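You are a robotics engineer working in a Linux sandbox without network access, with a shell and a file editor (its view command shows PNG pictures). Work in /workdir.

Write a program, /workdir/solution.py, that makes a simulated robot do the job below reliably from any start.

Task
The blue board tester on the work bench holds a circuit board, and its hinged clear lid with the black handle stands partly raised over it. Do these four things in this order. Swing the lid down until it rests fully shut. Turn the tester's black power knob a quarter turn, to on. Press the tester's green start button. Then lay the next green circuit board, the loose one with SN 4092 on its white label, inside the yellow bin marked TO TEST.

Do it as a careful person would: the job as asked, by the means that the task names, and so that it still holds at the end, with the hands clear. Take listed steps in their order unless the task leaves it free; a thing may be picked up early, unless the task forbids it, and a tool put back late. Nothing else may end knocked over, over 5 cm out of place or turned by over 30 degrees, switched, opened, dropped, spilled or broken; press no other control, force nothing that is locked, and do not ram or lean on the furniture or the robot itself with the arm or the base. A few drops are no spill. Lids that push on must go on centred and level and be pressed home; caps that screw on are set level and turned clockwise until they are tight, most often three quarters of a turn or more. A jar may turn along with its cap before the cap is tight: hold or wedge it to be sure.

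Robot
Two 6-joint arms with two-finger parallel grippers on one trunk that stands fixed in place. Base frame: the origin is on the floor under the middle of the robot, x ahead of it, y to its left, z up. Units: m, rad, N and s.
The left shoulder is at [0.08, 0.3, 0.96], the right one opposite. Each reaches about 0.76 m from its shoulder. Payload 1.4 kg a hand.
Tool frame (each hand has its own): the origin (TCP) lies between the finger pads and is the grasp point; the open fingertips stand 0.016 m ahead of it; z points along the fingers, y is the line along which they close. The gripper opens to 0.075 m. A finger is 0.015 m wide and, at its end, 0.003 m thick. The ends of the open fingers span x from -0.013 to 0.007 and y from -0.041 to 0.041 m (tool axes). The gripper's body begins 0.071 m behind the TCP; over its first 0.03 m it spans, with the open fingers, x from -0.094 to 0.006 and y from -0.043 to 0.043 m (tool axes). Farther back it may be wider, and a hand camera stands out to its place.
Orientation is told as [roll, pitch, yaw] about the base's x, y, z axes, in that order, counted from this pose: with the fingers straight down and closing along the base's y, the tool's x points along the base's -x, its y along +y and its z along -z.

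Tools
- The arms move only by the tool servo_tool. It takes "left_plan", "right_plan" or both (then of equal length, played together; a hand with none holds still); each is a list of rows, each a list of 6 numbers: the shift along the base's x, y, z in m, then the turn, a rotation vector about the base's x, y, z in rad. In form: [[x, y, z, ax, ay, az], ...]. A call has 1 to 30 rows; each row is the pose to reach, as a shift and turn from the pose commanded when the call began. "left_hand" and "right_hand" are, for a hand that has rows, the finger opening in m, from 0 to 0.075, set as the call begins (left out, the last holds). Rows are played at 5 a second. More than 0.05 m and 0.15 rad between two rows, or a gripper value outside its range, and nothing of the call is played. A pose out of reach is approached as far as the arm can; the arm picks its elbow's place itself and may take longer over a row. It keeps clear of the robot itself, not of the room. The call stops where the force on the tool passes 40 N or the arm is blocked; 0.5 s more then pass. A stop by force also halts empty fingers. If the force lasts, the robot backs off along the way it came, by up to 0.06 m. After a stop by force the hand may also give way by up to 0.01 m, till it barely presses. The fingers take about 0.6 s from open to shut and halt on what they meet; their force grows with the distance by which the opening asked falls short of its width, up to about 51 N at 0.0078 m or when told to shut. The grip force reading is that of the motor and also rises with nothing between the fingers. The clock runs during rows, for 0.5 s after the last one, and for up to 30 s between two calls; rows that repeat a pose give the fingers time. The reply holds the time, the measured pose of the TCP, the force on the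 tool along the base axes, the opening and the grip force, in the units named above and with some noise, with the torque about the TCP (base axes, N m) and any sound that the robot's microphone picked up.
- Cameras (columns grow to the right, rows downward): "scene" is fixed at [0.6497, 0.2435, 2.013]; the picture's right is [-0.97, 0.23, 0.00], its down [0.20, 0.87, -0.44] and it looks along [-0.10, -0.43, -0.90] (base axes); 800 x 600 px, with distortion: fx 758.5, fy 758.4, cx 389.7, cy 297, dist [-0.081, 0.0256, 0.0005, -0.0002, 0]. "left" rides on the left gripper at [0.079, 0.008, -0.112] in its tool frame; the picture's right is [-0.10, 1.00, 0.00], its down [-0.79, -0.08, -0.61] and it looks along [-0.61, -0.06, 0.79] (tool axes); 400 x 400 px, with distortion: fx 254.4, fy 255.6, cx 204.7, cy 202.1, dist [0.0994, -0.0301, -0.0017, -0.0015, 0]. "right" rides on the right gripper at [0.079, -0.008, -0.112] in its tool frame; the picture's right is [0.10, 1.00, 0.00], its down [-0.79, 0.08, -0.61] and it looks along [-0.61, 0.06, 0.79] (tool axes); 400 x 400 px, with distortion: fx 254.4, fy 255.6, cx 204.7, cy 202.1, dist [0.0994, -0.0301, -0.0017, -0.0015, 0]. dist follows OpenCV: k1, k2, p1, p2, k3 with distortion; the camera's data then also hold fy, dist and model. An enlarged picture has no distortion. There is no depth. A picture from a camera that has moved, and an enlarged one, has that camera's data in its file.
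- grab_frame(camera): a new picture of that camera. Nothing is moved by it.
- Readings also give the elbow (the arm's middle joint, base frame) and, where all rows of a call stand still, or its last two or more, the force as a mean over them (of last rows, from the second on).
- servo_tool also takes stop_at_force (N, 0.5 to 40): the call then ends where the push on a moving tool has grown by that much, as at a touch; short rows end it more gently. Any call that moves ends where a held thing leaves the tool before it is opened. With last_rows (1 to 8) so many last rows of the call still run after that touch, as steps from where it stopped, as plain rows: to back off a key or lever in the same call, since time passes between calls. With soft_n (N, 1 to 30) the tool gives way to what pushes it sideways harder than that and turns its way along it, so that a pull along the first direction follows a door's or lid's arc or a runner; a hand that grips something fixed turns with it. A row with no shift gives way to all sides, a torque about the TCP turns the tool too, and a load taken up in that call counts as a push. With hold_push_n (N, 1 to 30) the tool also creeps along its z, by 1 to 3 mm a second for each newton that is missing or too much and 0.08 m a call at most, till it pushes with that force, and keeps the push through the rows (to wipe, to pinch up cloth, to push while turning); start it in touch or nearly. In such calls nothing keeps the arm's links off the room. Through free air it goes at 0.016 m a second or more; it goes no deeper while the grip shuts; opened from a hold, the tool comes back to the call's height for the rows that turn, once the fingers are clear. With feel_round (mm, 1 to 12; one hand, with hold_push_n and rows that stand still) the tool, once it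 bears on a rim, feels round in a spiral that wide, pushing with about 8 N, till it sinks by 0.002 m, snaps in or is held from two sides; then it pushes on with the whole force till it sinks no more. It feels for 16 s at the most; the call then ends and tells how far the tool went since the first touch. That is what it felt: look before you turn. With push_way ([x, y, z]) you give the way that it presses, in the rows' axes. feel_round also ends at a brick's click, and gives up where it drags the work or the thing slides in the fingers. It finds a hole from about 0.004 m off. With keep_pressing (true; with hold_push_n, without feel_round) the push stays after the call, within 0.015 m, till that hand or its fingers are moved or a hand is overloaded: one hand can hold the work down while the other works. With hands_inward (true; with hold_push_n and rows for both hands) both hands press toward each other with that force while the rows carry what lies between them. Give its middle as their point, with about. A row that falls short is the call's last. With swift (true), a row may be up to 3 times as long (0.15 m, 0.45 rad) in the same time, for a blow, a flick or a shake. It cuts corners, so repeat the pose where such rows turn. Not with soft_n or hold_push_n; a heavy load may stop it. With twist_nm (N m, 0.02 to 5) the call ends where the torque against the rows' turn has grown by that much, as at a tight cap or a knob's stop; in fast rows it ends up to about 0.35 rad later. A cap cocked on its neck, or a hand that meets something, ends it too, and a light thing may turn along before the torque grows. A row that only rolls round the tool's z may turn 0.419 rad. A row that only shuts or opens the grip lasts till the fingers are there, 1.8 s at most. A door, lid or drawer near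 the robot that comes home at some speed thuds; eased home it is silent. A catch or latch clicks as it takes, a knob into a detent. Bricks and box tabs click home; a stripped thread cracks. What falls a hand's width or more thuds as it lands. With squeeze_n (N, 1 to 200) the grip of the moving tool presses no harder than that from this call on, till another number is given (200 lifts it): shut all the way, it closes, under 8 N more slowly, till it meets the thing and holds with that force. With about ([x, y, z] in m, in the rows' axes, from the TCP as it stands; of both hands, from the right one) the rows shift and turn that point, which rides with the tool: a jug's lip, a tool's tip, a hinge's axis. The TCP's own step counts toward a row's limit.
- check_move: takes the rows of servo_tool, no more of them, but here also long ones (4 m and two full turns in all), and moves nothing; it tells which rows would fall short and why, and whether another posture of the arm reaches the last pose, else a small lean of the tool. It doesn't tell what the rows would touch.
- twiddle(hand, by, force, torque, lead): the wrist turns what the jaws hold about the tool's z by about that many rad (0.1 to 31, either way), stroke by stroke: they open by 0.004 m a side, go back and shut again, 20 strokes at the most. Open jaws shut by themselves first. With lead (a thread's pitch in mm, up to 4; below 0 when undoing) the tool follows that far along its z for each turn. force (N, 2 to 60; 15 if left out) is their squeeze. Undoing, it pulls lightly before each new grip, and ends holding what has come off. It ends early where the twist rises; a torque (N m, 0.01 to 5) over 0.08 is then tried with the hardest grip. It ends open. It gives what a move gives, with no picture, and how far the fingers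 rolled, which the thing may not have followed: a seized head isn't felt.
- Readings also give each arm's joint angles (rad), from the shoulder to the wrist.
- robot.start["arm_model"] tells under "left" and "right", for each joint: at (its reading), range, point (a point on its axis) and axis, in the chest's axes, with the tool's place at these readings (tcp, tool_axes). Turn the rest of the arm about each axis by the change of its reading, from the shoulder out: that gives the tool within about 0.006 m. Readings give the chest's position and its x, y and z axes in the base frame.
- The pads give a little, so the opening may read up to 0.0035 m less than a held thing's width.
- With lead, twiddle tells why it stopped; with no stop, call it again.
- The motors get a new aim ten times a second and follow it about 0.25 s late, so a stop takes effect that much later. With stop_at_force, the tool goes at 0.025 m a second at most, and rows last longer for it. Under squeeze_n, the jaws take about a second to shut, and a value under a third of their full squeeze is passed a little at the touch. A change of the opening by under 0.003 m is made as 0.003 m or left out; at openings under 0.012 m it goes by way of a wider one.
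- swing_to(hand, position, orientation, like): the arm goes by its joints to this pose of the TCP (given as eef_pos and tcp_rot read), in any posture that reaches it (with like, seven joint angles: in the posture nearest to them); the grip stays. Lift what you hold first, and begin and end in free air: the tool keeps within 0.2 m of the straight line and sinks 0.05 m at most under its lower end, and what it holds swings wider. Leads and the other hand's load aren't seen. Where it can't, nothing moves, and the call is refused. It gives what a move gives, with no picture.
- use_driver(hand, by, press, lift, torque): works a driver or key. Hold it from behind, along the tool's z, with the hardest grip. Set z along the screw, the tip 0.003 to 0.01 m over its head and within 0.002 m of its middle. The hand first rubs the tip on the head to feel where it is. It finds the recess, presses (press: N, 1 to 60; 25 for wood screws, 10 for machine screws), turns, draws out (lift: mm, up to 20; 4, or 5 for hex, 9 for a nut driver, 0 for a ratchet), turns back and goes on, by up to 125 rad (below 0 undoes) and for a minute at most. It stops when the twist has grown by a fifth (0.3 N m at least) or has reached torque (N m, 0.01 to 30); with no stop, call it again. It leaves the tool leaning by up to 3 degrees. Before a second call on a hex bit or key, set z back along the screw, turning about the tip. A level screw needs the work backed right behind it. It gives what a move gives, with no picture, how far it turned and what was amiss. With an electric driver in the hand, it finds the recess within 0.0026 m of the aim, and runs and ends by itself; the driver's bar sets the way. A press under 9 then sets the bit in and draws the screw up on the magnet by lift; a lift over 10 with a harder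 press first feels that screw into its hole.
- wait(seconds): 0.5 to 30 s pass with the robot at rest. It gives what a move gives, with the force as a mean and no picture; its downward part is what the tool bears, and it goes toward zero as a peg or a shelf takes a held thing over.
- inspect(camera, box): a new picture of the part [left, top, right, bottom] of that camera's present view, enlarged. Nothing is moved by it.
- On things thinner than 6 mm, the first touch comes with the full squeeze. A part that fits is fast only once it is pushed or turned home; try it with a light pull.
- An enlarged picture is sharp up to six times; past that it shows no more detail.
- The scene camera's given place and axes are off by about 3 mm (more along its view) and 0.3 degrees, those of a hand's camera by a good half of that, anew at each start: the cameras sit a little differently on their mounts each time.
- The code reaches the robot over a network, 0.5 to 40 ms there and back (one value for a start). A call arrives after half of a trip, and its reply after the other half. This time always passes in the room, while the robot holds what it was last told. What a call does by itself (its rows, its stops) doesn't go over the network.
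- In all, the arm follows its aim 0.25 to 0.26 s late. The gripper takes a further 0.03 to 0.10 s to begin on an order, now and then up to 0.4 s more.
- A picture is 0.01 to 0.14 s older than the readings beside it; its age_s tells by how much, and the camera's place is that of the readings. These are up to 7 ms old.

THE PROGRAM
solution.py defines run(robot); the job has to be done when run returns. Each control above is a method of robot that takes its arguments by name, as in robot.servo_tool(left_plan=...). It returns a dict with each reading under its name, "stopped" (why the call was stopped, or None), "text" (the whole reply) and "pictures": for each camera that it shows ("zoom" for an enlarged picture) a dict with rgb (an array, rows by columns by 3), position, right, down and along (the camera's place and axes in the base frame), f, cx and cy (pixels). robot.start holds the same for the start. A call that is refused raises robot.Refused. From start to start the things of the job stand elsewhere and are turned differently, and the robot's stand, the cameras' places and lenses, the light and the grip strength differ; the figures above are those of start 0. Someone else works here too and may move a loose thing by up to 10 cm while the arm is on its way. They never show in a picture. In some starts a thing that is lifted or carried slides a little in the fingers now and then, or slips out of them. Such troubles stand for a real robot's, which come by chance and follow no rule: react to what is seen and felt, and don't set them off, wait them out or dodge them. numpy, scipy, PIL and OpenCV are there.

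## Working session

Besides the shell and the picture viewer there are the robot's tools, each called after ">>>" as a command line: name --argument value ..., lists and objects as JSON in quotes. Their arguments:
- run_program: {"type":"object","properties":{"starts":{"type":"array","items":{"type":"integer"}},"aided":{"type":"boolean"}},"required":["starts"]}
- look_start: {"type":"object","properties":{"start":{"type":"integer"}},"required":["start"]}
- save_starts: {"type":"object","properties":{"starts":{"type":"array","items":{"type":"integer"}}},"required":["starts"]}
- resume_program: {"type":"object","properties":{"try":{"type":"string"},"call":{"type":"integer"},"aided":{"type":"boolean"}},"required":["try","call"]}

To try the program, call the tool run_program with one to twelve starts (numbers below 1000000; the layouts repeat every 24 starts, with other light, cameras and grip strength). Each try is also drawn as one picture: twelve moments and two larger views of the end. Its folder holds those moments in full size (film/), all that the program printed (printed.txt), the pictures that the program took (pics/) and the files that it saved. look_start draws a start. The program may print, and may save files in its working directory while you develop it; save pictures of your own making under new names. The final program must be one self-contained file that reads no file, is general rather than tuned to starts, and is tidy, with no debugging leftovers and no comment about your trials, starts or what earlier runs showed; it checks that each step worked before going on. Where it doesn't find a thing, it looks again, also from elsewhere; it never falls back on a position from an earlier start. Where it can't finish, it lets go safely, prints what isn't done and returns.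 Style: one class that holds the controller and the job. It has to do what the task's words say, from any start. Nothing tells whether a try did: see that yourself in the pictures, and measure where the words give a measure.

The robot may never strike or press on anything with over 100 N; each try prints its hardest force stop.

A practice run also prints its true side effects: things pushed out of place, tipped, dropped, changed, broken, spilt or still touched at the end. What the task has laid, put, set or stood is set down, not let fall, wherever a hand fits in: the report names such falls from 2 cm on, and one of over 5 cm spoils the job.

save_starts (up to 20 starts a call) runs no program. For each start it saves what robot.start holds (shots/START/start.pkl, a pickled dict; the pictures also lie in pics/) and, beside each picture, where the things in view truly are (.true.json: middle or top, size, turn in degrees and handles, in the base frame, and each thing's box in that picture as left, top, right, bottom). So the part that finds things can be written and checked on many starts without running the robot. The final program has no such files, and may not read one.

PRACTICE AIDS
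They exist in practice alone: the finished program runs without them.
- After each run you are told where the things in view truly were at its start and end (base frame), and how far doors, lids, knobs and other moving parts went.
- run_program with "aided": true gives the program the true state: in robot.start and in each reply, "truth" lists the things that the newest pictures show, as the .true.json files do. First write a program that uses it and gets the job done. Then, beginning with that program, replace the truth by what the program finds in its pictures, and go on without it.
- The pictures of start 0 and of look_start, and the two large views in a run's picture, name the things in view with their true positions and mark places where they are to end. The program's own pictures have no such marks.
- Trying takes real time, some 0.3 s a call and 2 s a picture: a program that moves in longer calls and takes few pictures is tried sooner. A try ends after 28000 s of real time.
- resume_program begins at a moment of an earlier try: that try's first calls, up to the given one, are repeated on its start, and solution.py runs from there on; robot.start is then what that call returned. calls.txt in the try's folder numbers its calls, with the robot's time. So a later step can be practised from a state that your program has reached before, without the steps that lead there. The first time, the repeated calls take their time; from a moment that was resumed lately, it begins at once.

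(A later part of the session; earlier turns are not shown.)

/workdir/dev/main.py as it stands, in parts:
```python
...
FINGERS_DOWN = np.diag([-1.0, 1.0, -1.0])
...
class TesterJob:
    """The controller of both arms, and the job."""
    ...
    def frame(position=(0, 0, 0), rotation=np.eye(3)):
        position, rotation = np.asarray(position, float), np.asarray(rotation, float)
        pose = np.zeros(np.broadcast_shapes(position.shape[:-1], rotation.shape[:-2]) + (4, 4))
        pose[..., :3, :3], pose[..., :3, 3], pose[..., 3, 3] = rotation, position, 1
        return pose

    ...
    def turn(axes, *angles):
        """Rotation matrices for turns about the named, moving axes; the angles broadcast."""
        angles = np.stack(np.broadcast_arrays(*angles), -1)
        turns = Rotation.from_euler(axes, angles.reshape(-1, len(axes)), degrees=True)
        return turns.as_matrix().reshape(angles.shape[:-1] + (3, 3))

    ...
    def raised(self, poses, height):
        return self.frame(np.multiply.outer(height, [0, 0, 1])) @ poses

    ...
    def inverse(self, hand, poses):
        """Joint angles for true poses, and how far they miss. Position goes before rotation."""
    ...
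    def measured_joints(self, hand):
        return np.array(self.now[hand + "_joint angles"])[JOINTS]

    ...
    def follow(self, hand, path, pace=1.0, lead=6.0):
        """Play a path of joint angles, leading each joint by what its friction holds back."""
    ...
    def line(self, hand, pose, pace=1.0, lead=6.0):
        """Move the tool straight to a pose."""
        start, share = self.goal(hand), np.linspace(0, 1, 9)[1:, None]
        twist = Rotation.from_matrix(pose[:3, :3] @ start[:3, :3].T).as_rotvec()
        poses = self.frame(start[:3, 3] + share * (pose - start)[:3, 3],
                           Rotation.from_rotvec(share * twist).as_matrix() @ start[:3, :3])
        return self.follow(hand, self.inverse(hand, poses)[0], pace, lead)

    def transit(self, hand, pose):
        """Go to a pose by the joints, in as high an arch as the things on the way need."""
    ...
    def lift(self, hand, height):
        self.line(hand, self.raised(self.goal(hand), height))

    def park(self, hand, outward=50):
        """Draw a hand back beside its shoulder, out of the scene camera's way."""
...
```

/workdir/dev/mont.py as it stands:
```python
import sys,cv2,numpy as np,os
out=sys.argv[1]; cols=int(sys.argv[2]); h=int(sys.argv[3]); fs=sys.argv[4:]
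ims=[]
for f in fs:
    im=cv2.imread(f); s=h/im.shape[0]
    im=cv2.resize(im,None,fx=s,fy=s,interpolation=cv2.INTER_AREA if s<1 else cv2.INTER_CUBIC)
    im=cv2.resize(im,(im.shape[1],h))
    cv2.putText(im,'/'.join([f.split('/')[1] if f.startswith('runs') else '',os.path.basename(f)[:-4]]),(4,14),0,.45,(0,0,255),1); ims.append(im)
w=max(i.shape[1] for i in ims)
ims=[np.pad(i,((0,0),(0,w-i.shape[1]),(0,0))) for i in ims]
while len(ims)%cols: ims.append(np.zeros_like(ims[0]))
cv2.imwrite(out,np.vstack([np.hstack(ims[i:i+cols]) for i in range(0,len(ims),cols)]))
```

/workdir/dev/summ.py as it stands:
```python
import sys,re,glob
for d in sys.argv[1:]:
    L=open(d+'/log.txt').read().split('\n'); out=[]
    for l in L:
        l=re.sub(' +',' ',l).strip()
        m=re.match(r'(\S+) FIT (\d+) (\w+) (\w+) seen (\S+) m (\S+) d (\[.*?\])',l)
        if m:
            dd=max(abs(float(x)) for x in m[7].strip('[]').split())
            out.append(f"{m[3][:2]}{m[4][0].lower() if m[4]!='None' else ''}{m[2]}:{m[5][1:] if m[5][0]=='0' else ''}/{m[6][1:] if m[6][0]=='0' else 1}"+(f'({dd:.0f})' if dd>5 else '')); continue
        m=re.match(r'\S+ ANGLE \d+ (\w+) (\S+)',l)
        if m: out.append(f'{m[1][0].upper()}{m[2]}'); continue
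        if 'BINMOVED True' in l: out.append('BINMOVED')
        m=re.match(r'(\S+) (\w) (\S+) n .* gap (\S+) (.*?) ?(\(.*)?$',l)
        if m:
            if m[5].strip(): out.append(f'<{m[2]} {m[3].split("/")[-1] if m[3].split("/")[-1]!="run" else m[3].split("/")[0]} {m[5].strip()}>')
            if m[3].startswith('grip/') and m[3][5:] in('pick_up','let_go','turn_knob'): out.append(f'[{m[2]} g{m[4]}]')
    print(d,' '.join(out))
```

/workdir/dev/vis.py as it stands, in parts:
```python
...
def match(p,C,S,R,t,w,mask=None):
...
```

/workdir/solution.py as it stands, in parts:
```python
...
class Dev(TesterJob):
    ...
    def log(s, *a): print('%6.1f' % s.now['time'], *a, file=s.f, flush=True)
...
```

```bash
cd /workdir; python3 dev/summ.py runs/010_start*; echo; cut -c1-150 runs/010_start11/log.txt | sed 's/  */ /g' | tail -22; echo; cut -c1-135 runs/010_start17/log.txt | sed 's/  */ /g' | sed -n 20,50p; tail -8 runs/010_start11/calls.txt | cut -c1-300
```

```text
runs/010_start1 te1:/.97(8) bi2:/1 L34.5 P2.0 tel5:/.82 <l shut_lid click> tel6:/.80 L-1.0 P2.0 [l g29.9] tel9:.54/.89 tel10:.43/.78 [l g19.8] <l turn_knob click> [l g27.9] tel11:/.79 L-1.0 P89.0 tel14:.47/.59 tel15:.40/.73 <l press_start click> tel16:/.81 L-1.0 P89.0 bi19:/.98 bo20:.86/.83 [r g40.0] bor21:.85/.74 bor22:.78/.67 [r g16.1] bor23:.61/.63(6) bor24:.62/.52 [r g31.9] bi25:/.98 bo26:.86/.78
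runs/010_start11 te1:/.95(6) bi2:/.98(5) L34.5 P-1.0 ter5:.99/.85(12) <r shut_lid click> ter6:/.88 L1.0 P-1.0 [r g30.1] ter9:.62/.91 ter10:.59/.84 [r g9.1] <r turn_knob click> [r g28.3] ter11:/.86 L1.0 P92.0 ter14:.47/.87 ter15:.36/.85 <r press_start click stopped in row 3> <r stand_by stopped in row 4>
runs/010_start15 te1:/.96 bi2:/.74(6) L35.0 P6.0 ter5:/.82(13) <r shut_lid click> ter6:/.80 L4.0 P6.0 ter9:/.81 L4.5 P6.0 ter12:/.82 L4.0 P6.0 ter15:/.82 L4.5 P6.0
runs/010_start17 te1:/.95 bi2:/.87(6) L34.5 P9.0 ter5:/.80(11) <r shut_lid click> ter6:/.82 L0.0 P9.0 [r g29.9] ter9:.40/.86 ter10:.42/.76 [r g21.3] [r g28.1] ter11:/.82(7) L-0.5 P10.0 [r g31.2] ter14:.52/.36(11) ter15:.40/.76(7) [r g28.1] [r g27.8] ter16:/.82(6) L0.0 P9.0 [r g28.3] ter19:.36/.89(8) ter20:.41/.75 [r g28.1] [r g28.1] ter21:/.81 L0.0 P10.0 [r g28.1] ter24:.29/.86(13) ter25:.61/.34(13) [r g22.6] [r g27.6] ter26:/.34(7) ter27:/.84(8) L-0.5 P10.0
runs/010_start22 te1:/.81(6) bi2:/.81 L35.0 P11.0 ter5:/.82 <r shut_lid click> ter6:/.83 L0.5 P11.0 [r g30.0] ter9:.49/.86(5) ter10:.43/.73 [r g11.0] <r turn_knob click> [r g28.2] ter11:/.78 L0.5 P91.0 ter14:.44/.91 ter15:.38/.95 <r press_start click, click> ter16:/.86 L0.5 P91.0 bi19:/.80 bo20:.78/.86 [r g57.2] bor21:.86/.83 bor22:.81/.80 [r g34.0] bor23:.35/.61 bor24:.35/.53 [r g49.2] bi25:/.81 bo26:.78/.90
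runs/010_start3 te1:/.79 bi2:/1(5) L35.0 P12.0 ter5:/.82 <r shut_lid click> ter6:/.82 L-0.5 P12.0 [r g30.0] ter9:.45/.85 ter10:.43/.75 [r g9.6] <r turn_knob click stopped in row 3> [r g28.0] ter11:/.86 L-0.5 P89.0 ter14:.51/.85 ter15:.40/.90 <r press_start click> ter16:/.83 L-0.5 P89.0 bi19:/.96(5) bo20:.86/.94 [r g57.4] bor21:.42/.89(5) bor22:.60/.26(13) bi23:/.98(5) bo24:.86/.93 [r g40.4] bor25:.78/.85 bor26:.66/.87 [r g16.6] bor27:.58/.90 bor28:.60/.82 [r g31.6] bi29:/.98(5) bo30:.86/.84

 67.3 ANGLE 13 pointer 92.0 score 2.06
 67.3 DISPLAY 0.23
 69.7 r grip/press_start n 6 p [ 499.2 -178.6 1078.2] err [ 2.1 -2.8 6.3] r0.6 F [2 0 0] gap 0.0 (0.0, 90.0, -0.0, [0.517, 0.13, 0.887], -165.0, 
 73.6 r transit/come_down n 17 p [ 629.5 -19.2 1049.3] err [ 1.6 -5.9 7.0] r0.4 F [-5 -3 -3] gap 0.0 (0.0, 90.0, -0.0, [0.517, 0.13, 0.887], -16
 74.5 r line/come_down n 2 p [ 629.3 -18.9 1037.1] err [ 1.4 -5.6 4.8] r0.5 F [6 4 2] gap 0.0 (0.0, 90.0, -0.0, [0.517, 0.13, 0.887], -165.0, 0)
 74.5 FIT 14 tester right seen 0.47 m 0.87 d [ 2.1 -0.5 0.9] [-0.2 0.1 0.1] at [757.4 -98.4 962.1] 0.3
 74.5 ERROR True [-11.5 2.5 11.0] [-0.9 -1.7 -0.4]
 75.7 r line/come_down n 2 p [ 630.5 -19.0 1036.7] err [ 2.6 -5.7 8.4] r0.3 F [-8 -3 -2] gap 0.0 (0.0, 90.0, -0.0, [0.517, 0.13, 0.887], -165.0,
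 76.6 r line/settle n 2 p [ 631.6 -15.2 1037.9] err [ 3.7 -1.9 9.6] r1.3 F [1 0 3] gap 0.0 (0.0, 90.0, -0.0, [0.517, 0.13, 0.887], -165.0, 0)
 77.5 r line/settle n 2 p [ 628.9 -13.2 1024.7] err [ 1.0 0.1 -3.6] r0.8 F [4 2 2] gap 0.0 (0.0, 90.0, -0.0, [0.517, 0.13, 0.887], -165.0, 0)
 78.4 r line/settle n 2 p [ 628.5 -12.4 1024.7] err [ 0.6 0.9 -3.6] r0.8 F [3 2 1] gap 0.0 (0.0, 90.0, -0.0, [0.517, 0.13, 0.887], -165.0, 0)
 79.4 r line/settle n 2 p [ 628.5 -12.7 1024.5] err [ 0.6 0.6 -3.8] r0.7 F [1 0 0] gap 0.0 (0.0, 90.0, -0.0, [0.517, 0.13, 0.887], -165.0, 0)
 80.6 r line/come_down n 3 p [625.3 -15.3 994.6] err [-2.6 -2.0 -7.7] r0.6 F [-8 -4 -1] gap 0.0 (0.0, 90.0, -0.0, [0.517, 0.13, 0.887], -165.0, 0)
 80.6 FIT 15 tester right seen 0.36 m 0.85 d [ 0.1 -0.0 -1.9] [-0.3 -0.3 -0.3] at [755.1 -98.9 960.4] -0.2
 80.6 ERROR True [-11.7 2.5 12.8] [-0.6 -1.4 -0.1]
 81.7 r line/come_down n 2 p [624.6 -12.5 994.1] err [-3.2 0.8 -4.2] r0.6 F [1 0 3] gap 0.0 (0.0, 90.0, -0.0, [0.517, 0.13, 0.887], -165.0, 0)
 82.7 r line/settle n 2 p [625.0 -13.3 991.8] err [-2.8 -0.0 -6.5] r0.9 F [-6 -4 0] gap 0.0 (0.0, 90.0, -0.0, [0.517, 0.13, 0.887], -165.0, 0)
 83.6 r line/settle n 2 p [627.4 -12.7 997.7] err [-0.4 0.6 -0.6] r0.6 F [0 0 0] gap 0.0 (0.0, 90.0, -0.0, [0.517, 0.13, 0.887], -165.0, 0)
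 84.5 r line/come_down n 2 p [628.1 -12.1 994.0] err [0.3 1.2 6.7] r0.4 F [0 0 2] gap 0.0 (0.0, 90.0, -0.0, [0.517, 0.13, 0.887], -165.0, 0)
 85.5 r line/press_start n 3 p [627.7 -11.8 983.8] err [ 1.1 -0.2 6.4] r0.1 F [-2 -1 2] gap 0.0 click stopped in row 3 (right hand): the force on t
 86.7 r line/press_start n 3 p [627.9 -12.4 987.9] err [ 0.1 0.9 -53.4] r5.4 F [ 1 -1 -11] gap 0.0 (0.0, 90.0, -0.0, [0.517, 0.13, 0.887], -1
 87.9 r transit/stand_by n 17 p [628.3 -14.4 986.7] err [0.6 0.6 7.7] r0.1 F [4 2 0] gap 0.0 stopped in row 4 (right hand): the force on the tool pa

 30.3 FIT 6 tester right seen 1.00 m 0.82 d [-1.4 -2.2 1.5] [ 0.2 0.1 -0.1] at [ 762.4 -249.2 953.9] -0.1
 30.3 ERROR True [3.5 7.3 9.5] [-1.0 -3.2 -0.5]
 30.3 ANGLE 7 lid 0.0 score 1.28
 30.3 ANGLE 8 pointer 9.0 score 2.12
 30.3 DISPLAY 0.00
 33.0 r grip/turn_knob n 6 p [ 495.1 -264.5 1060.0] err [-0.9 0.4 -1.2] r0.3 F [4 0 2] gap 29.9 (0.0, 0.0, -0.0, [0.519, 0.053, 0.
 35.0 r transit/come_down n 7 p [ 641.8 -336.5 1016.8] err [ -1.3 -0.3 -19.7] r2.7 F [ 9 -1 0] gap 29.9 (0.0, 0.0, -0.0, [0.519, 
 36.0 r line/come_down n 2 p [ 647.5 -337.0 1052.4] err [ 4.4 -0.8 25.9] r4.1 F [-3 1 1] gap 29.9 (0.0, 0.0, -0.0, [0.519, 0.053,
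 36.0 FIT 9 tester right seen 0.40 m 0.86 d [1.5 1.3 0.5] [ 0.7 -0.4 -0.4] at [ 766.8 -245.3 955.1] -0.5
 36.0 ERROR True [2.0 5.9 9.0] [-1.6 -2.8 -0.1]
 37.1 r line/come_down n 2 p [ 641.5 -335.5 1022.3] err [-1.7 0.8 -0.2] r0.5 F [-8 1 -4] gap 29.9 (0.0, 0.0, -0.0, [0.519, 0.053,
 38.1 r line/come_down n 2 p [ 641.3 -334.8 996.7] err [-1.9 1.5 -4.8] r0.6 F [-7 0 -4] gap 29.9 (0.0, 0.0, -0.0, [0.519, 0.053,
 38.1 FIT 10 tester right seen 0.42 m 0.76 d [-1.3 2.0 4.5] [-0.1 -0.4 0.2] at [ 762.6 -244.6 958.0] 0.1
 38.1 ERROR True [3.3 3.9 4.5] [-1.6 -2.4 -0.3]
 39.2 r line/come_down n 2 p [ 643.5 -334.2 992.3] err [ 0.3 2.0 -5.2] r0.6 F [ 9 -1 2] gap 29.9 (0.0, 0.0, -0.0, [0.519, 0.053,
 40.2 r line/settle n 2 p [ 642.3 -335.1 993.6] err [-0.9 1.1 -3.9] r0.8 F [ 0 0 -2] gap 29.9 (0.0, 0.0, -0.0, [0.519, 0.053, 0.
 41.1 r line/settle n 2 p [ 643.4 -335.3 1001.3] err [0.2 0.9 3.8] r0.6 F [-2 1 -2] gap 29.9 (0.0, 0.0, -0.0, [0.519, 0.053, 0.887
 42.1 r line/settle n 2 p [ 643.4 -335.9 1001.3] err [0.2 0.3 3.8] r0.6 F [4 0 1] gap 29.9 (0.0, 0.0, -0.0, [0.519, 0.053, 0.887], 
 43.0 r line/settle n 2 p [ 643.1 -336.1 998.1] err [-0.1 0.1 0.6] r0.6 F [6 0 2] gap 29.9 (0.0, 0.0, -0.0, [0.519, 0.053, 0.887
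 44.2 r line/come_down n 3 p [ 642.4 -336.1 975.8] err [-0.8 0.1 -0.7] r0.6 F [7 0 2] gap 29.9 (0.0, -0.0, -0.0, [0.519, 0.053, 0
 46.7 r grip/turn_knob n 6 p [ 642.1 -338.9 975.1] err [-1.1 -2.7 -1.4] r0.4 F [8 0 2] gap 21.3 (0.0, 0.0, -0.0, [0.519, 0.053, 0.
 48.7 r grip/turn_knob n 6 p [ 642.4 -338.2 975.2] err [-0.8 -2.0 -1.3] r0.1 F [6 0 2] gap 28.1 (0.0, 0.3, -0.0, [0.519, 0.053, 0.
 49.8 r line/lift n 3 p [ 643.3 -337.4 1027.7] err [ 0.1 -1.2 1.2] r0.5 F [4 0 3] gap 28.1 (0.0, 0.3, -0.0, [0.519, 0.053, 0.887],
 51.8 r transit/stand_by n 7 p [ 490.2 -269.9 1053.7] err [-4.5 -2.8 -9.0] r1.4 F [-1 -1 -3] gap 28.1 (0.0, 0.3, -0.0, [0.519, 0.05
 51.8 FIT 11 tester right seen 1.00 m 0.82 d [ 4.8 -0.0 6.6] [-0.5 -1.0 0.4] at [ 770.2 -245.6 963.8] 0.4
 51.8 ERROR True [-1.6 4.0 -2.1] [-1.1 -1.4 -0.7]
 51.8 ANGLE 12 lid -0.5 score 1.28
 51.8 ANGLE 13 pointer 10.0 score 2.15
 51.8 DISPLAY 0.00
 54.3 r grip/turn_knob n 6 p [ 486.5 -268.7 1050.6] err [-3.3 -1.7 -5.5] r1.0 F [ 1 -1 -3] gap 31.2 (0.0, 0.3, -0.0, [0.519, 0.053,
 56.4 r transit/come_down n 7 p [ 640.1 -341.8 1023.0] err [ -2.8 -5.6 -13.4] r2.6 F [2 1 0] gap 31.2 (0.0, 0.3, -0.0, [0.519, 0.0
62 80.6 s grab_frame
63 81.7 s servo_tool
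64 82.7 s servo_tool
65 83.6 s servo_tool
66 84.5 s servo_tool
67 85.5 s servo_tool
68 86.7 s servo_tool
69 87.9 s servo_tool
```

View /workdir/runs/010_start11/film.png

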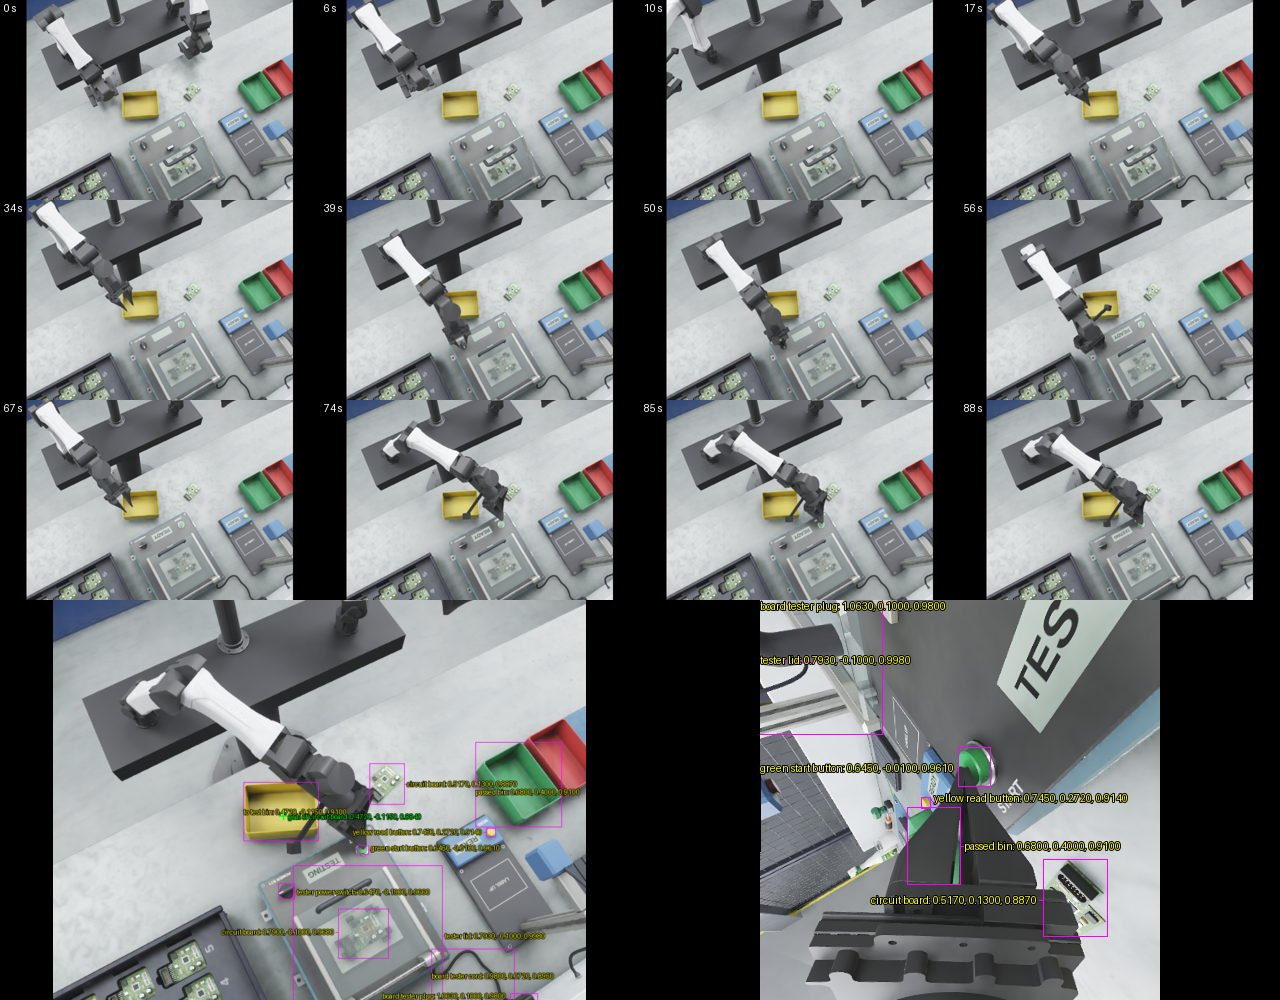

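```bash
cd /workdir; grep -h "stopped" runs/010_start*/log.txt | sed 's/  */ /g' | cut -c1-420; ls runs/010_start11/film; python3 dev/mont.py dev/m.png 4 480 runs/010_start11/fit_15_*.jpg runs/010_start17/fit_{09,10,14,15}_*.jpg runs/010_start15/fit_07_*.jpg runs/010_start3/fit_04_*.jpg runs/010_start3/fit_22_*.jpg
```

```text
 85.5 r line/press_start n 3 p [627.7 -11.8 983.8] err [ 1.1 -0.2 6.4] r0.1 F [-2 -1 2] gap 0.0 click stopped in row 3 (right hand): the force on the tool passed its limit at 40 N (the readings are from after the stop); the commanded pose is now the measured one (0.0, 90.0, 0.0, [0.517, 0.13, 0.887], -165.0, 0)
 87.9 r transit/stand_by n 17 p [628.3 -14.4 986.7] err [0.6 0.6 7.7] r0.1 F [4 2 0] gap 0.0 stopped in row 4 (right hand): the force on the tool passed its limit at 40 N (the readings are from after the stop); the commanded pose is now the measured one (0.0, 90.0, -0.0, [0.517, 0.13, 0.887], -165.0, 0)
 61.2 r turn_knob/run n 4 p [ 633.9 -339.5 999.3] err [-0.4 -0.1 14.6] r0.1 F [4 0 2] gap 0.0 click stopped in row 3 (right hand): the held thing left the tool; the commanded pose is now the measured one (0.0, 89.9, -0.0, [0.385, 0.092, 0.887], -41.0, 0)
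00_0s.png
01_6s.png
02_10s.png
03_17s.png
04_34s.png
05_39s.png
06_50s.png
07_56s.png
08_67s.png
09_74s.png
10_85s.png
11_88s.png
```

View /workdir/dev/m.png

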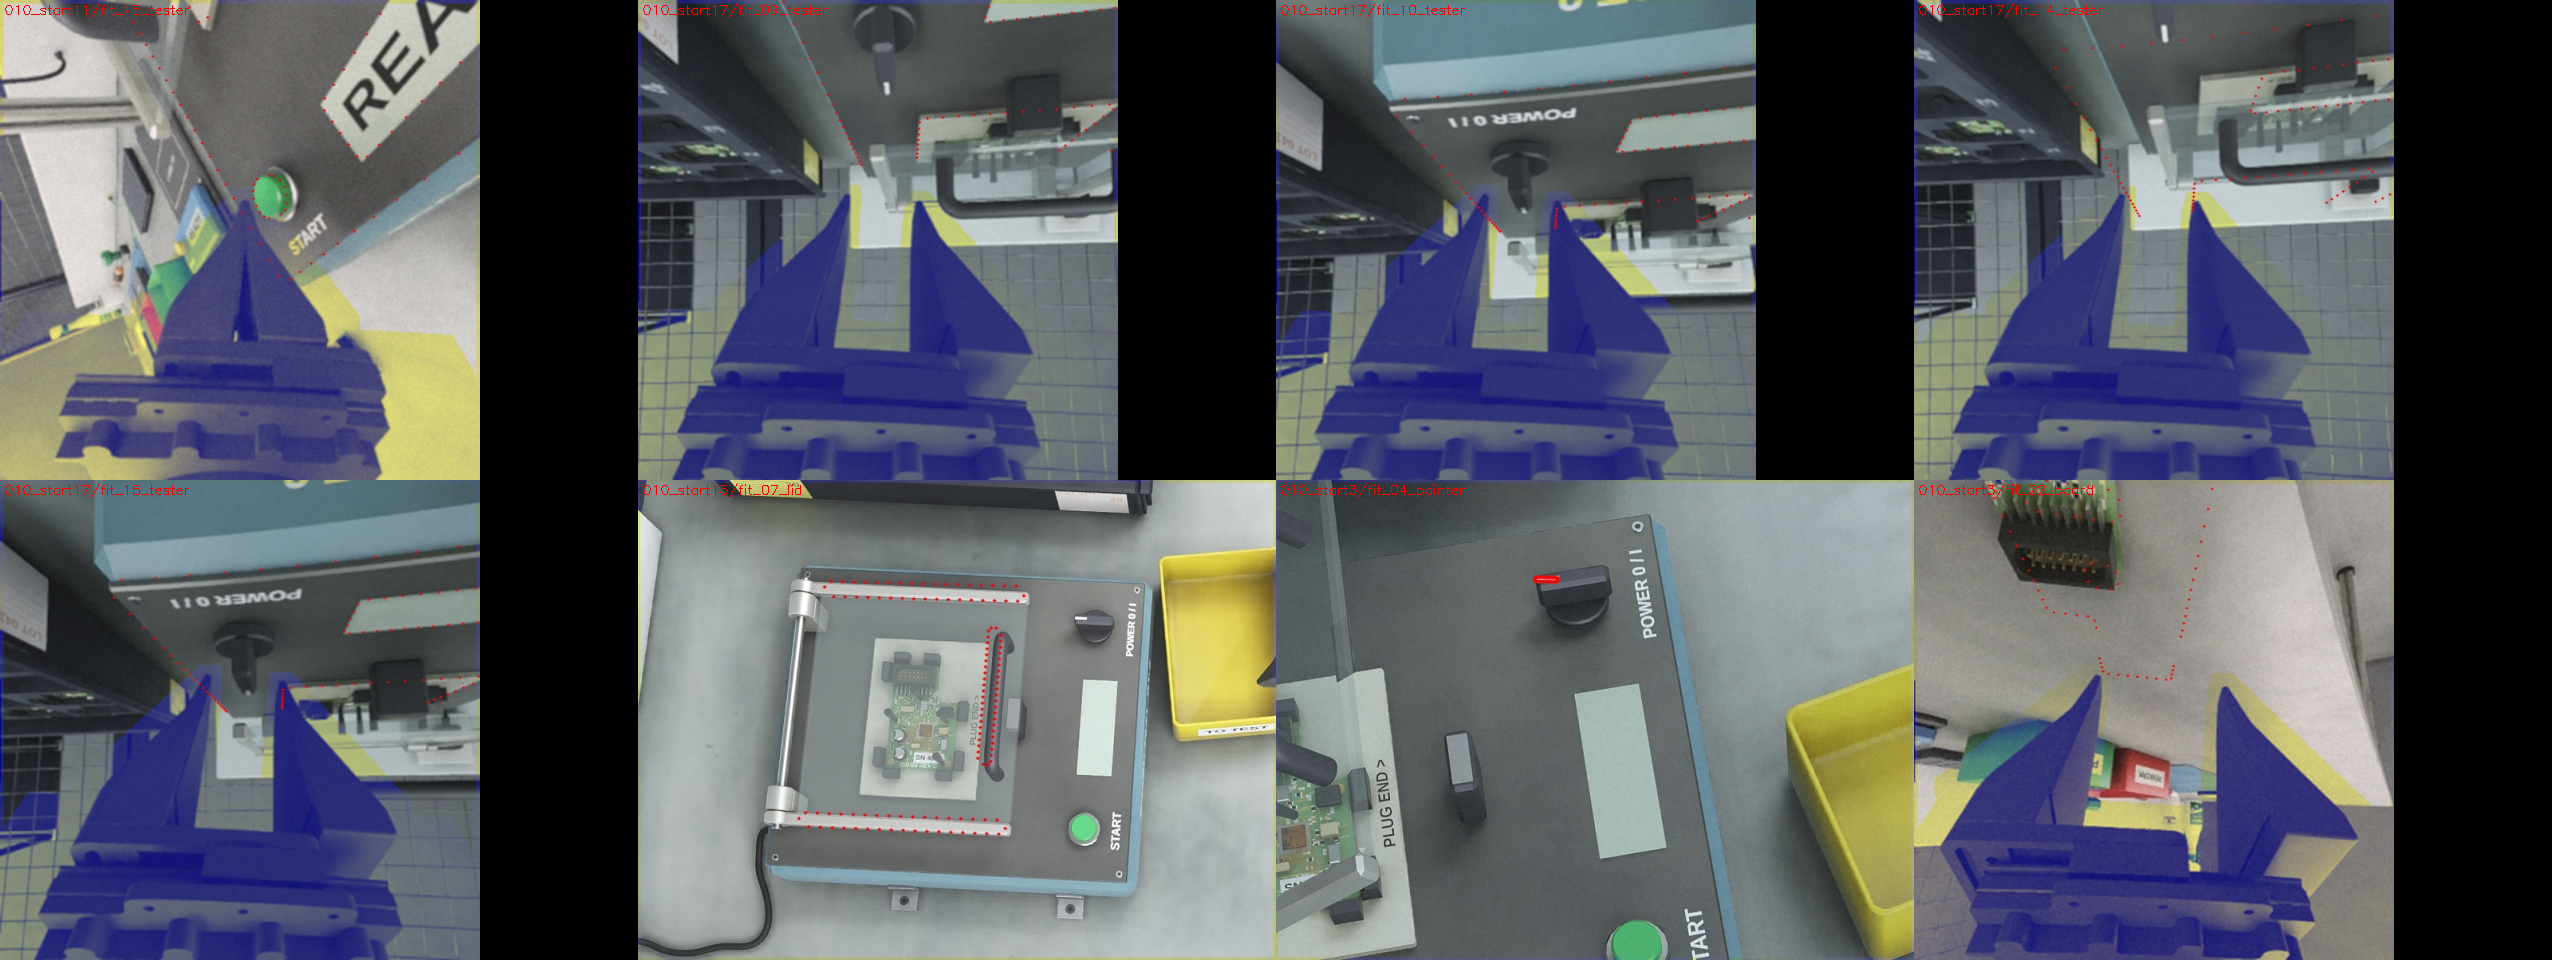

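```bash
cd /workdir; python3 - <<'EOF'
import re,glob
for f in sorted(glob.glob('runs/010_*/log.txt')):
    o=[]
    for l in open(f):
        m=re.match(r'\s*(\S+) (\w) (\S+) n (\d+) p \[(.*?)\] err \[(.*?)\] r(\S+)',l)
        if m:
            e=[float(x) for x in m[6].split()]
            if max(map(abs,e))>10 and not m[3].startswith('shut_lid'): o.append(f"{m[1]} {m[3]} n{m[4]} z{e[2]:.0f} r{m[7]}")
    print(f,o)
EOF
cat dev/main.py > solution.py; cat >> solution.py <<'EOF'

def run(robot):
    np.set_printoptions(precision=1, suppress=True, linewidth=200, floatmode='fixed')
    J=TesterJob(robot); h='right'; J.lift(h,.1); J.park(h)
    A=J.frame([.495,-.265,1.06],J.turn('ZY',4,-60)@FINGERS_DOWN); B=J.frame([.643,-.337,1.036],J.turn('Y',-54)@FINGERS_DOWN)
    def rep(tag,n=3):
        o=[]
        for i in range(n):
            o.append('%.1f %s'%(J.now['time'],(J.measured_joints(h)-J.joints[h])*1e3)); J.now=robot.wait(seconds=.5)
        print(tag,'lag',J.lag[h]*1e3,*o,sep='\n   ')
    J.transit(h,A); rep('A')
    for height in (0,.2):
        share=np.linspace(0,1,40)[:,None]
        J.follow(h,J.joints[h]+share*(J.inverse(h,B)[0]-J.joints[h])+height*np.sqrt(share*(1-share))*[0,-2,0,0,0,0]); rep('B%.1f'%height)
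        J.line(h,J.raised(B,-.01)); rep('down',2)
        J.transit(h,A); rep('A',2)
EOF
```

```text
runs/010_start1/log.txt ['39.0 line/settle n2 z13 r1.2', '39.9 line/settle n2 z-16 r1.3', '40.8 line/settle n2 z22 r2.0', '41.8 line/settle n2 z-20 r1.0', '42.7 line/come_down n2 z-16 r0.5', '43.9 line/come_down n2 z-17 r0.7', '78.3 line/press_start n3 z14 r1.5', '79.3 line/press_start n2 z23 r2.9']
runs/010_start11/log.txt ['28.1 line/shut_lid n4 z26 r3.2', '62.0 grip/turn_knob n6 z10 r0.4', '63.1 line/lift n3 z19 r1.6', '86.7 line/press_start n3 z-53 r5.4']
runs/010_start15/log.txt ['20.3 line/shut_lid n3 z-16 r1.7', '26.7 line/shut_lid n3 z-18 r2.4', '38.9 line/shut_lid n3 z25 r3.9', '40.0 line/shut_lid n3 z-18 r2.0', '52.4 line/shut_lid n4 z37 r5.5', '53.7 line/shut_lid n4 z-17 r2.7', '66.7 line/shut_lid n7 z48 r7.4', '68.0 line/shut_lid n4 z-22 r2.2']
runs/010_start17/log.txt ['28.6 line/shut_lid n4 z-15 r1.7', '35.0 transit/come_down n7 z-20 r2.7', '36.0 line/come_down n2 z26 r4.1', '56.4 transit/come_down n7 z-13 r2.6', '62.4 line/come_down n2 z-18 r1.5', '73.8 transit/stand_by n7 z-13 r1.3', '78.4 transit/come_down n7 z-21 r3.2', '79.4 line/come_down n2 z20 r3.3', '83.4 line/come_down n2 z-11 r1.0', '84.6 line/come_down n2 z-11 r0.8', '97.6 transit/stand_by n7 z-11 r1.7', '102.2 transit/come_down n7 z-14 r2.3', '103.1 line/come_down n2 z16 r2.3', '105.2 line/settle n2 z-12 r1.1', '109.3 line/come_down n2 z23 r1.9', '110.5 line/come_down n2 z19 r0.8', '118.5 line/lift n3 z-21 r3.1']
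runs/010_start22/log.txt ['44.2 line/settle n2 z17 r2.1', '45.2 line/settle n2 z-15 r0.7', '46.1 line/settle n2 z14 r1.9', '47.1 line/settle n2 z-14 r0.7', '68.4 transit/stand_by n17 z-12 r0.6', '70.9 grip/press_start n6 z-12 r0.6', '75.9 line/come_down n2 z-16 r1.1', '77.1 line/come_down n2 z-14 r0.7', '78.0 line/settle n2 z16 r2.1', '79.0 line/settle n2 z-21 r1.2', '79.9 line/settle n2 z21 r2.2', '80.9 line/settle n2 z-25 r1.6', '81.8 line/come_down n2 z-16 r0.6', '83.1 line/come_down n2 z-16 r0.6', '87.3 line/press_start n3 z13 r1.1', '88.3 line/press_start n2 z20 r2.1']
runs/010_start3/log.txt ['39.9 line/settle n4 z11 r0.8', '45.6 line/come_down n2 z-18 r1.8', '54.1 grip/turn_knob n6 z14 r0.7', '58.6 turn_knob/run n20 z14 r1.0', '59.9 turn_knob/run n4 z14 r1.0', '61.2 turn_knob/run n4 z15 r0.1', '63.6 grip/turn_knob n6 z14 r0.1', '64.9 line/lift n3 z32 r2.6', '68.5 transit/stand_by n15 z14 r0.4', '70.9 grip/press_start n6 z14 r0.5', '74.8 transit/come_down n17 z15 r0.6', '75.8 line/come_down n2 z12 r0.9', '76.9 line/come_down n2 z12 r0.5']
```

>>> run_program --starts '[17]' --aided true

```text
start 17: the program ran to its end; ended at 35 s after 27 calls; force stops 0; side effects: none; picture: runs/011_start17/film.png
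truly, at the start (base frame, m): tester lid middle [0.812, -0.25, 1.056], turned to 35.0 degrees (shut 0.0, open 100.0); tester power switch middle [0.647, -0.34, 0.966], turned to 0.0 degrees (shut 0.0, open 90.0); green start button middle [0.645, -0.16, 0.961], slid to -0.0 (shut 0.0, open 0.004); circuit board middle [0.519, 0.053, 0.887], turned -138.0 degrees; test bin top [0.536, -0.167, 0.884], turned 94.0 degrees; to test bin middle [0.536, -0.167, 0.91], turned 94.0 degrees; passed bin middle [0.68, 0.25, 0.91], turned -180.0 degrees; rework bin middle [0.68, 0.385, 0.91], turned -180.0 degrees
truly, at the end (base frame, m): tester lid middle [0.812, -0.25, 1.056], turned to 35.0 degrees (shut 0.0, open 100.0); tester power switch middle [0.647, -0.34, 0.966], turned to 0.0 degrees (shut 0.0, open 90.0); green start button middle [0.645, -0.16, 0.961], slid to -0.0 (shut 0.0, open 0.004); circuit board middle [0.519, 0.053, 0.887], turned -138.0 degrees; test bin top [0.536, -0.167, 0.884], turned 94.0 degrees; to test bin middle [0.536, -0.167, 0.91], turned 94.0 degrees; circuit board middle [0.79, -0.25, 0.97], turned 180.0 degrees; passed bin middle [0.68, 0.25, 0.91], turned -180.0 degrees; rework bin middle [0.68, 0.385, 0.91], turned -180.0 degrees; circuit board middle [0.668, -0.598, 0.918], turned 179.0 degrees
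truly, parts that move: tester lid turns from 0 (shut) to 100 (open) degrees: 35 at the start, 35 to 35 on the way, 35 at the end; tester power switch turns from 0 (shut) to 90 (open) degrees: 0 at the start, 0 to 0 on the way, 0 at the end; green start button slides from 0 (shut) to 4 (open) mm: -0 at the start, -0 to -0 on the way, -0 at the end
A
   lag
   [  5.0  13.0  14.0 -10.0  10.0   7.0]
   8.0 [ 3.5 11.5  6.4 -6.3  7.2  5.0]
   9.1 [ 3.5 11.5  8.4 -6.3  9.2  5.0]
   10.1 [ 3.5 11.5  8.4 -6.3  9.2  5.0]
B0.0
   lag
   [ -5.0  13.0 -14.0  10.0 -10.0  -7.0]
   13.1 [ -1.6   3.1 -11.7  11.0  -6.5  -3.0]
   14.1 [ -1.6   3.1 -11.7  11.0  -6.5  -3.0]
   15.1 [ -1.6   3.1 -11.7  11.0  -6.5  -3.0]
down
   lag
   [ -5.0 -13.0  14.0 -10.0 -10.0  -7.0]
   17.1 [-1.6  5.4 -1.0  3.0 -6.5 -1.0]
   18.1 [-1.6  5.4  1.0  3.0 -6.5 -1.0]
A
   lag
   [  5.0 -13.0  14.0 -10.0  10.0   7.0]
   20.9 [ 0.5 -0.5 -2.6 -2.3  5.2  2.0]
   21.9 [ 0.5 -0.5 -2.6 -2.3  5.2  2.0]
B0.2
   lag
   [ -5.0  13.0 -14.0  10.0 -10.0  -7.0]
   25.5 [-0.6  0.1 -6.7  9.0 -3.5 -3.0]
   26.6 [-0.6  0.1 -6.7  9.0 -3.5 -3.0]
   27.6 [-0.6  0.1 -6.7  9.0 -3.5 -3.0]
down
   lag
   [ -5.0 -13.0  14.0 -10.0 -10.0  -7.0]
   29.6 [-0.6 -0.6 10.0 -2.0 -4.5 -3.0]
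   30.6 [-0.6 -0.6 10.0 -2.0 -4.5 -3.0]
A
   lag
   [  5.0 -13.0  14.0 -10.0  10.0   7.0]
   33.4 [ 2.5 -3.5  4.4 -6.3  7.2  3.0]
   34.4 [ 2.5 -3.5  4.4 -4.3  7.2  3.0]
```

```bash
cd /workdir; ls; ls dev runs; wc -l dev/main.py; cat dev/build.sh; cat dev/hook.py
```

```text
dev
pics
runs
shots
solution.py
start0
dev:
ba_poses.pkl
base.py
base2.py
build.sh
hook.py
kin.py
lib.py
m.png
m2.png
main.py
mont.py
off.py
ov.py
ov0.png
ov1.png
ov2.png
ov2.py
ov3.png
p1.py
p2.py
summ.py
t1.py
t2.py
t3.py
t4.py
t5.py
t6.py
t7.py
t8.py
v1.py
v2.py
v3.py
vis.py

runs:
003_start0
003_start5
004_start14
004_start16
004_start2
004_start20
004_start4
004_start7
005_start7
006_start11
007_start13
008_start13
009_start0
010_start1
010_start11
010_start15
010_start17
010_start22
010_start3
011_start17
968 dev/main.py
cd /workdir; cat dev/main.py dev/hook.py > solution.py; python3 -c "import ast;ast.parse(open('solution.py').read())"


# ===== development hook =====
import pickle, time
np.set_printoptions(precision=1, suppress=True, linewidth=200, floatmode='fixed')
class Dev(TesterJob):
    def __init__(s, robot):
        s.f = open('log.txt', 'w'); s.k = 0; s.T = {}; s.t0 = time.time()
        super().__init__(robot)
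    def log(s, *a): print('%6.1f' % s.now['time'], *a, file=s.f, flush=True)
    def state(s):
        for t in s.now.get('truth') or []:
            if t['name'] == 'circuit board' and t['centre'][0] > .64 and t['centre'][2] > .9: continue
            s.T[t['name']] = t
        g = lambda n, k='now': s.T.get(n, {}).get(k)
        return (g('tester lid'), g('tester power switch'), g('green start button'), g('circuit board', 'centre'), g('circuit board', 'yaw'), g('circuit board', 'tilt')) if s.T else ''
    def play(s, hand, commands, **kw):
        r = super().play(hand, commands, **kw); import sys
        fr = sys._getframe(1); who = []
        while fr and len(who) < 3:
            if fr.f_code.co_name not in ('follow',): who.append(fr.f_code.co_name)
            fr = fr.f_back
        t = s.tool(hand); g = s.goal(hand)
        s.log(hand[0], '/'.join(who[:2]), 'n', len(commands), 'p', t[:3, 3] * 1e3, 'err', (t - g)[:3, 3] * 1e3, 'r%.1f' % np.degrees(Rotation.from_matrix(t[:3, :3] @ g[:3, :3].T).magnitude()),
              'F', np.array(s.now[hand + '_contact_force']).round().astype(int), 'gap %.1f' % (s.gap(hand) * 1e3), s.now.get('heard') or '', s.now['stopped'] or '', [k for k in s.now if 'out of reach' in k] or '', s.state())
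        return r
    def view(s, picture, hand=None):
        v = super().view(picture, hand); v['rgb'] = picture['rgb']; return v
    def show(s, view, model, pose, tag):
        k = 2 if view['hand'] else 1
        im = view['rgb'][..., ::-1].copy(); im[view['mask'] > 0, 0] = 120; im = cv2.resize(im, None, fx=k, fy=k, interpolation=cv2.INTER_CUBIC)
        for u in s.outline(view, model, pose)[1]:
            if np.isfinite(u).all(): cv2.circle(im, tuple((((u + .5) * k - .5) * 16).astype(int).tolist()), 24, (0, 0, 255), -1, cv2.LINE_AA, 4)
        s.k += 1; cv2.imwrite('fit_%02d_%s.jpg' % (s.k, tag), im)
    def refine(s, view, model, guess, pivot, doubt):
        p, seen, m = super().refine(view, model, guess, pivot, doubt); name = [k for k, v in s.models.items() if v is model][0]
        s.show(view, model, p, name); D = p @ np.linalg.inv(guess)
        pickle.dump(dict(view={k: v for k, v in view.items() if k != 'channels'}, name=name, guess=guess, pivot=pivot, doubt=doubt, pose=p, things=s.things), open('fit_%02d.pkl' % s.k, 'wb'))
        s.log('  FIT', s.k, name, view['hand'], 'seen %.2f m %.2f' % (seen, m), 'd', (s.carry(D, pivot[None])[0] - pivot) * 1e3, np.degrees(Rotation.from_matrix(D[:3, :3]).as_rotvec()), 'at', p[:3, 3] * 1e3, '%.1f' % s.yaw(p))
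        return p, seen, m
    def best_angle(s, views, name, angles, poses, spans):
        a = super().best_angle(views, name, angles, poses, spans)
        sc = sum(s.contrast(v, s.models[name], poses, sp) for v in views for sp in spans); s.show(views[0], s.models[name], poses[sc.argmax()], name)
        s.log('  ANGLE', s.k, name, a, 'score %.2f' % sc.max()); return a
    def sight(s, hand, name, anywhere=False):
        r = super().sight(hand, name, anywhere); e = s.error[hand]
        s.log('  ERROR', r, e[:3, 3] * 1e3, np.degrees(Rotation.from_matrix(e[:3, :3]).as_rotvec())); return r
    def read_tester(s):
        super().read_tester(); s.log('  DISPLAY %.2f' % s.display.mean())
    def bin_has_moved(s, hand):
        r = super().bin_has_moved(hand); s.log('  BINMOVED', r); return r
def run(robot):
    d = Dev(robot); d.run(); print('sim %.0f s real %.0f s' % (d.now['time'], time.time() - d.t0))
```

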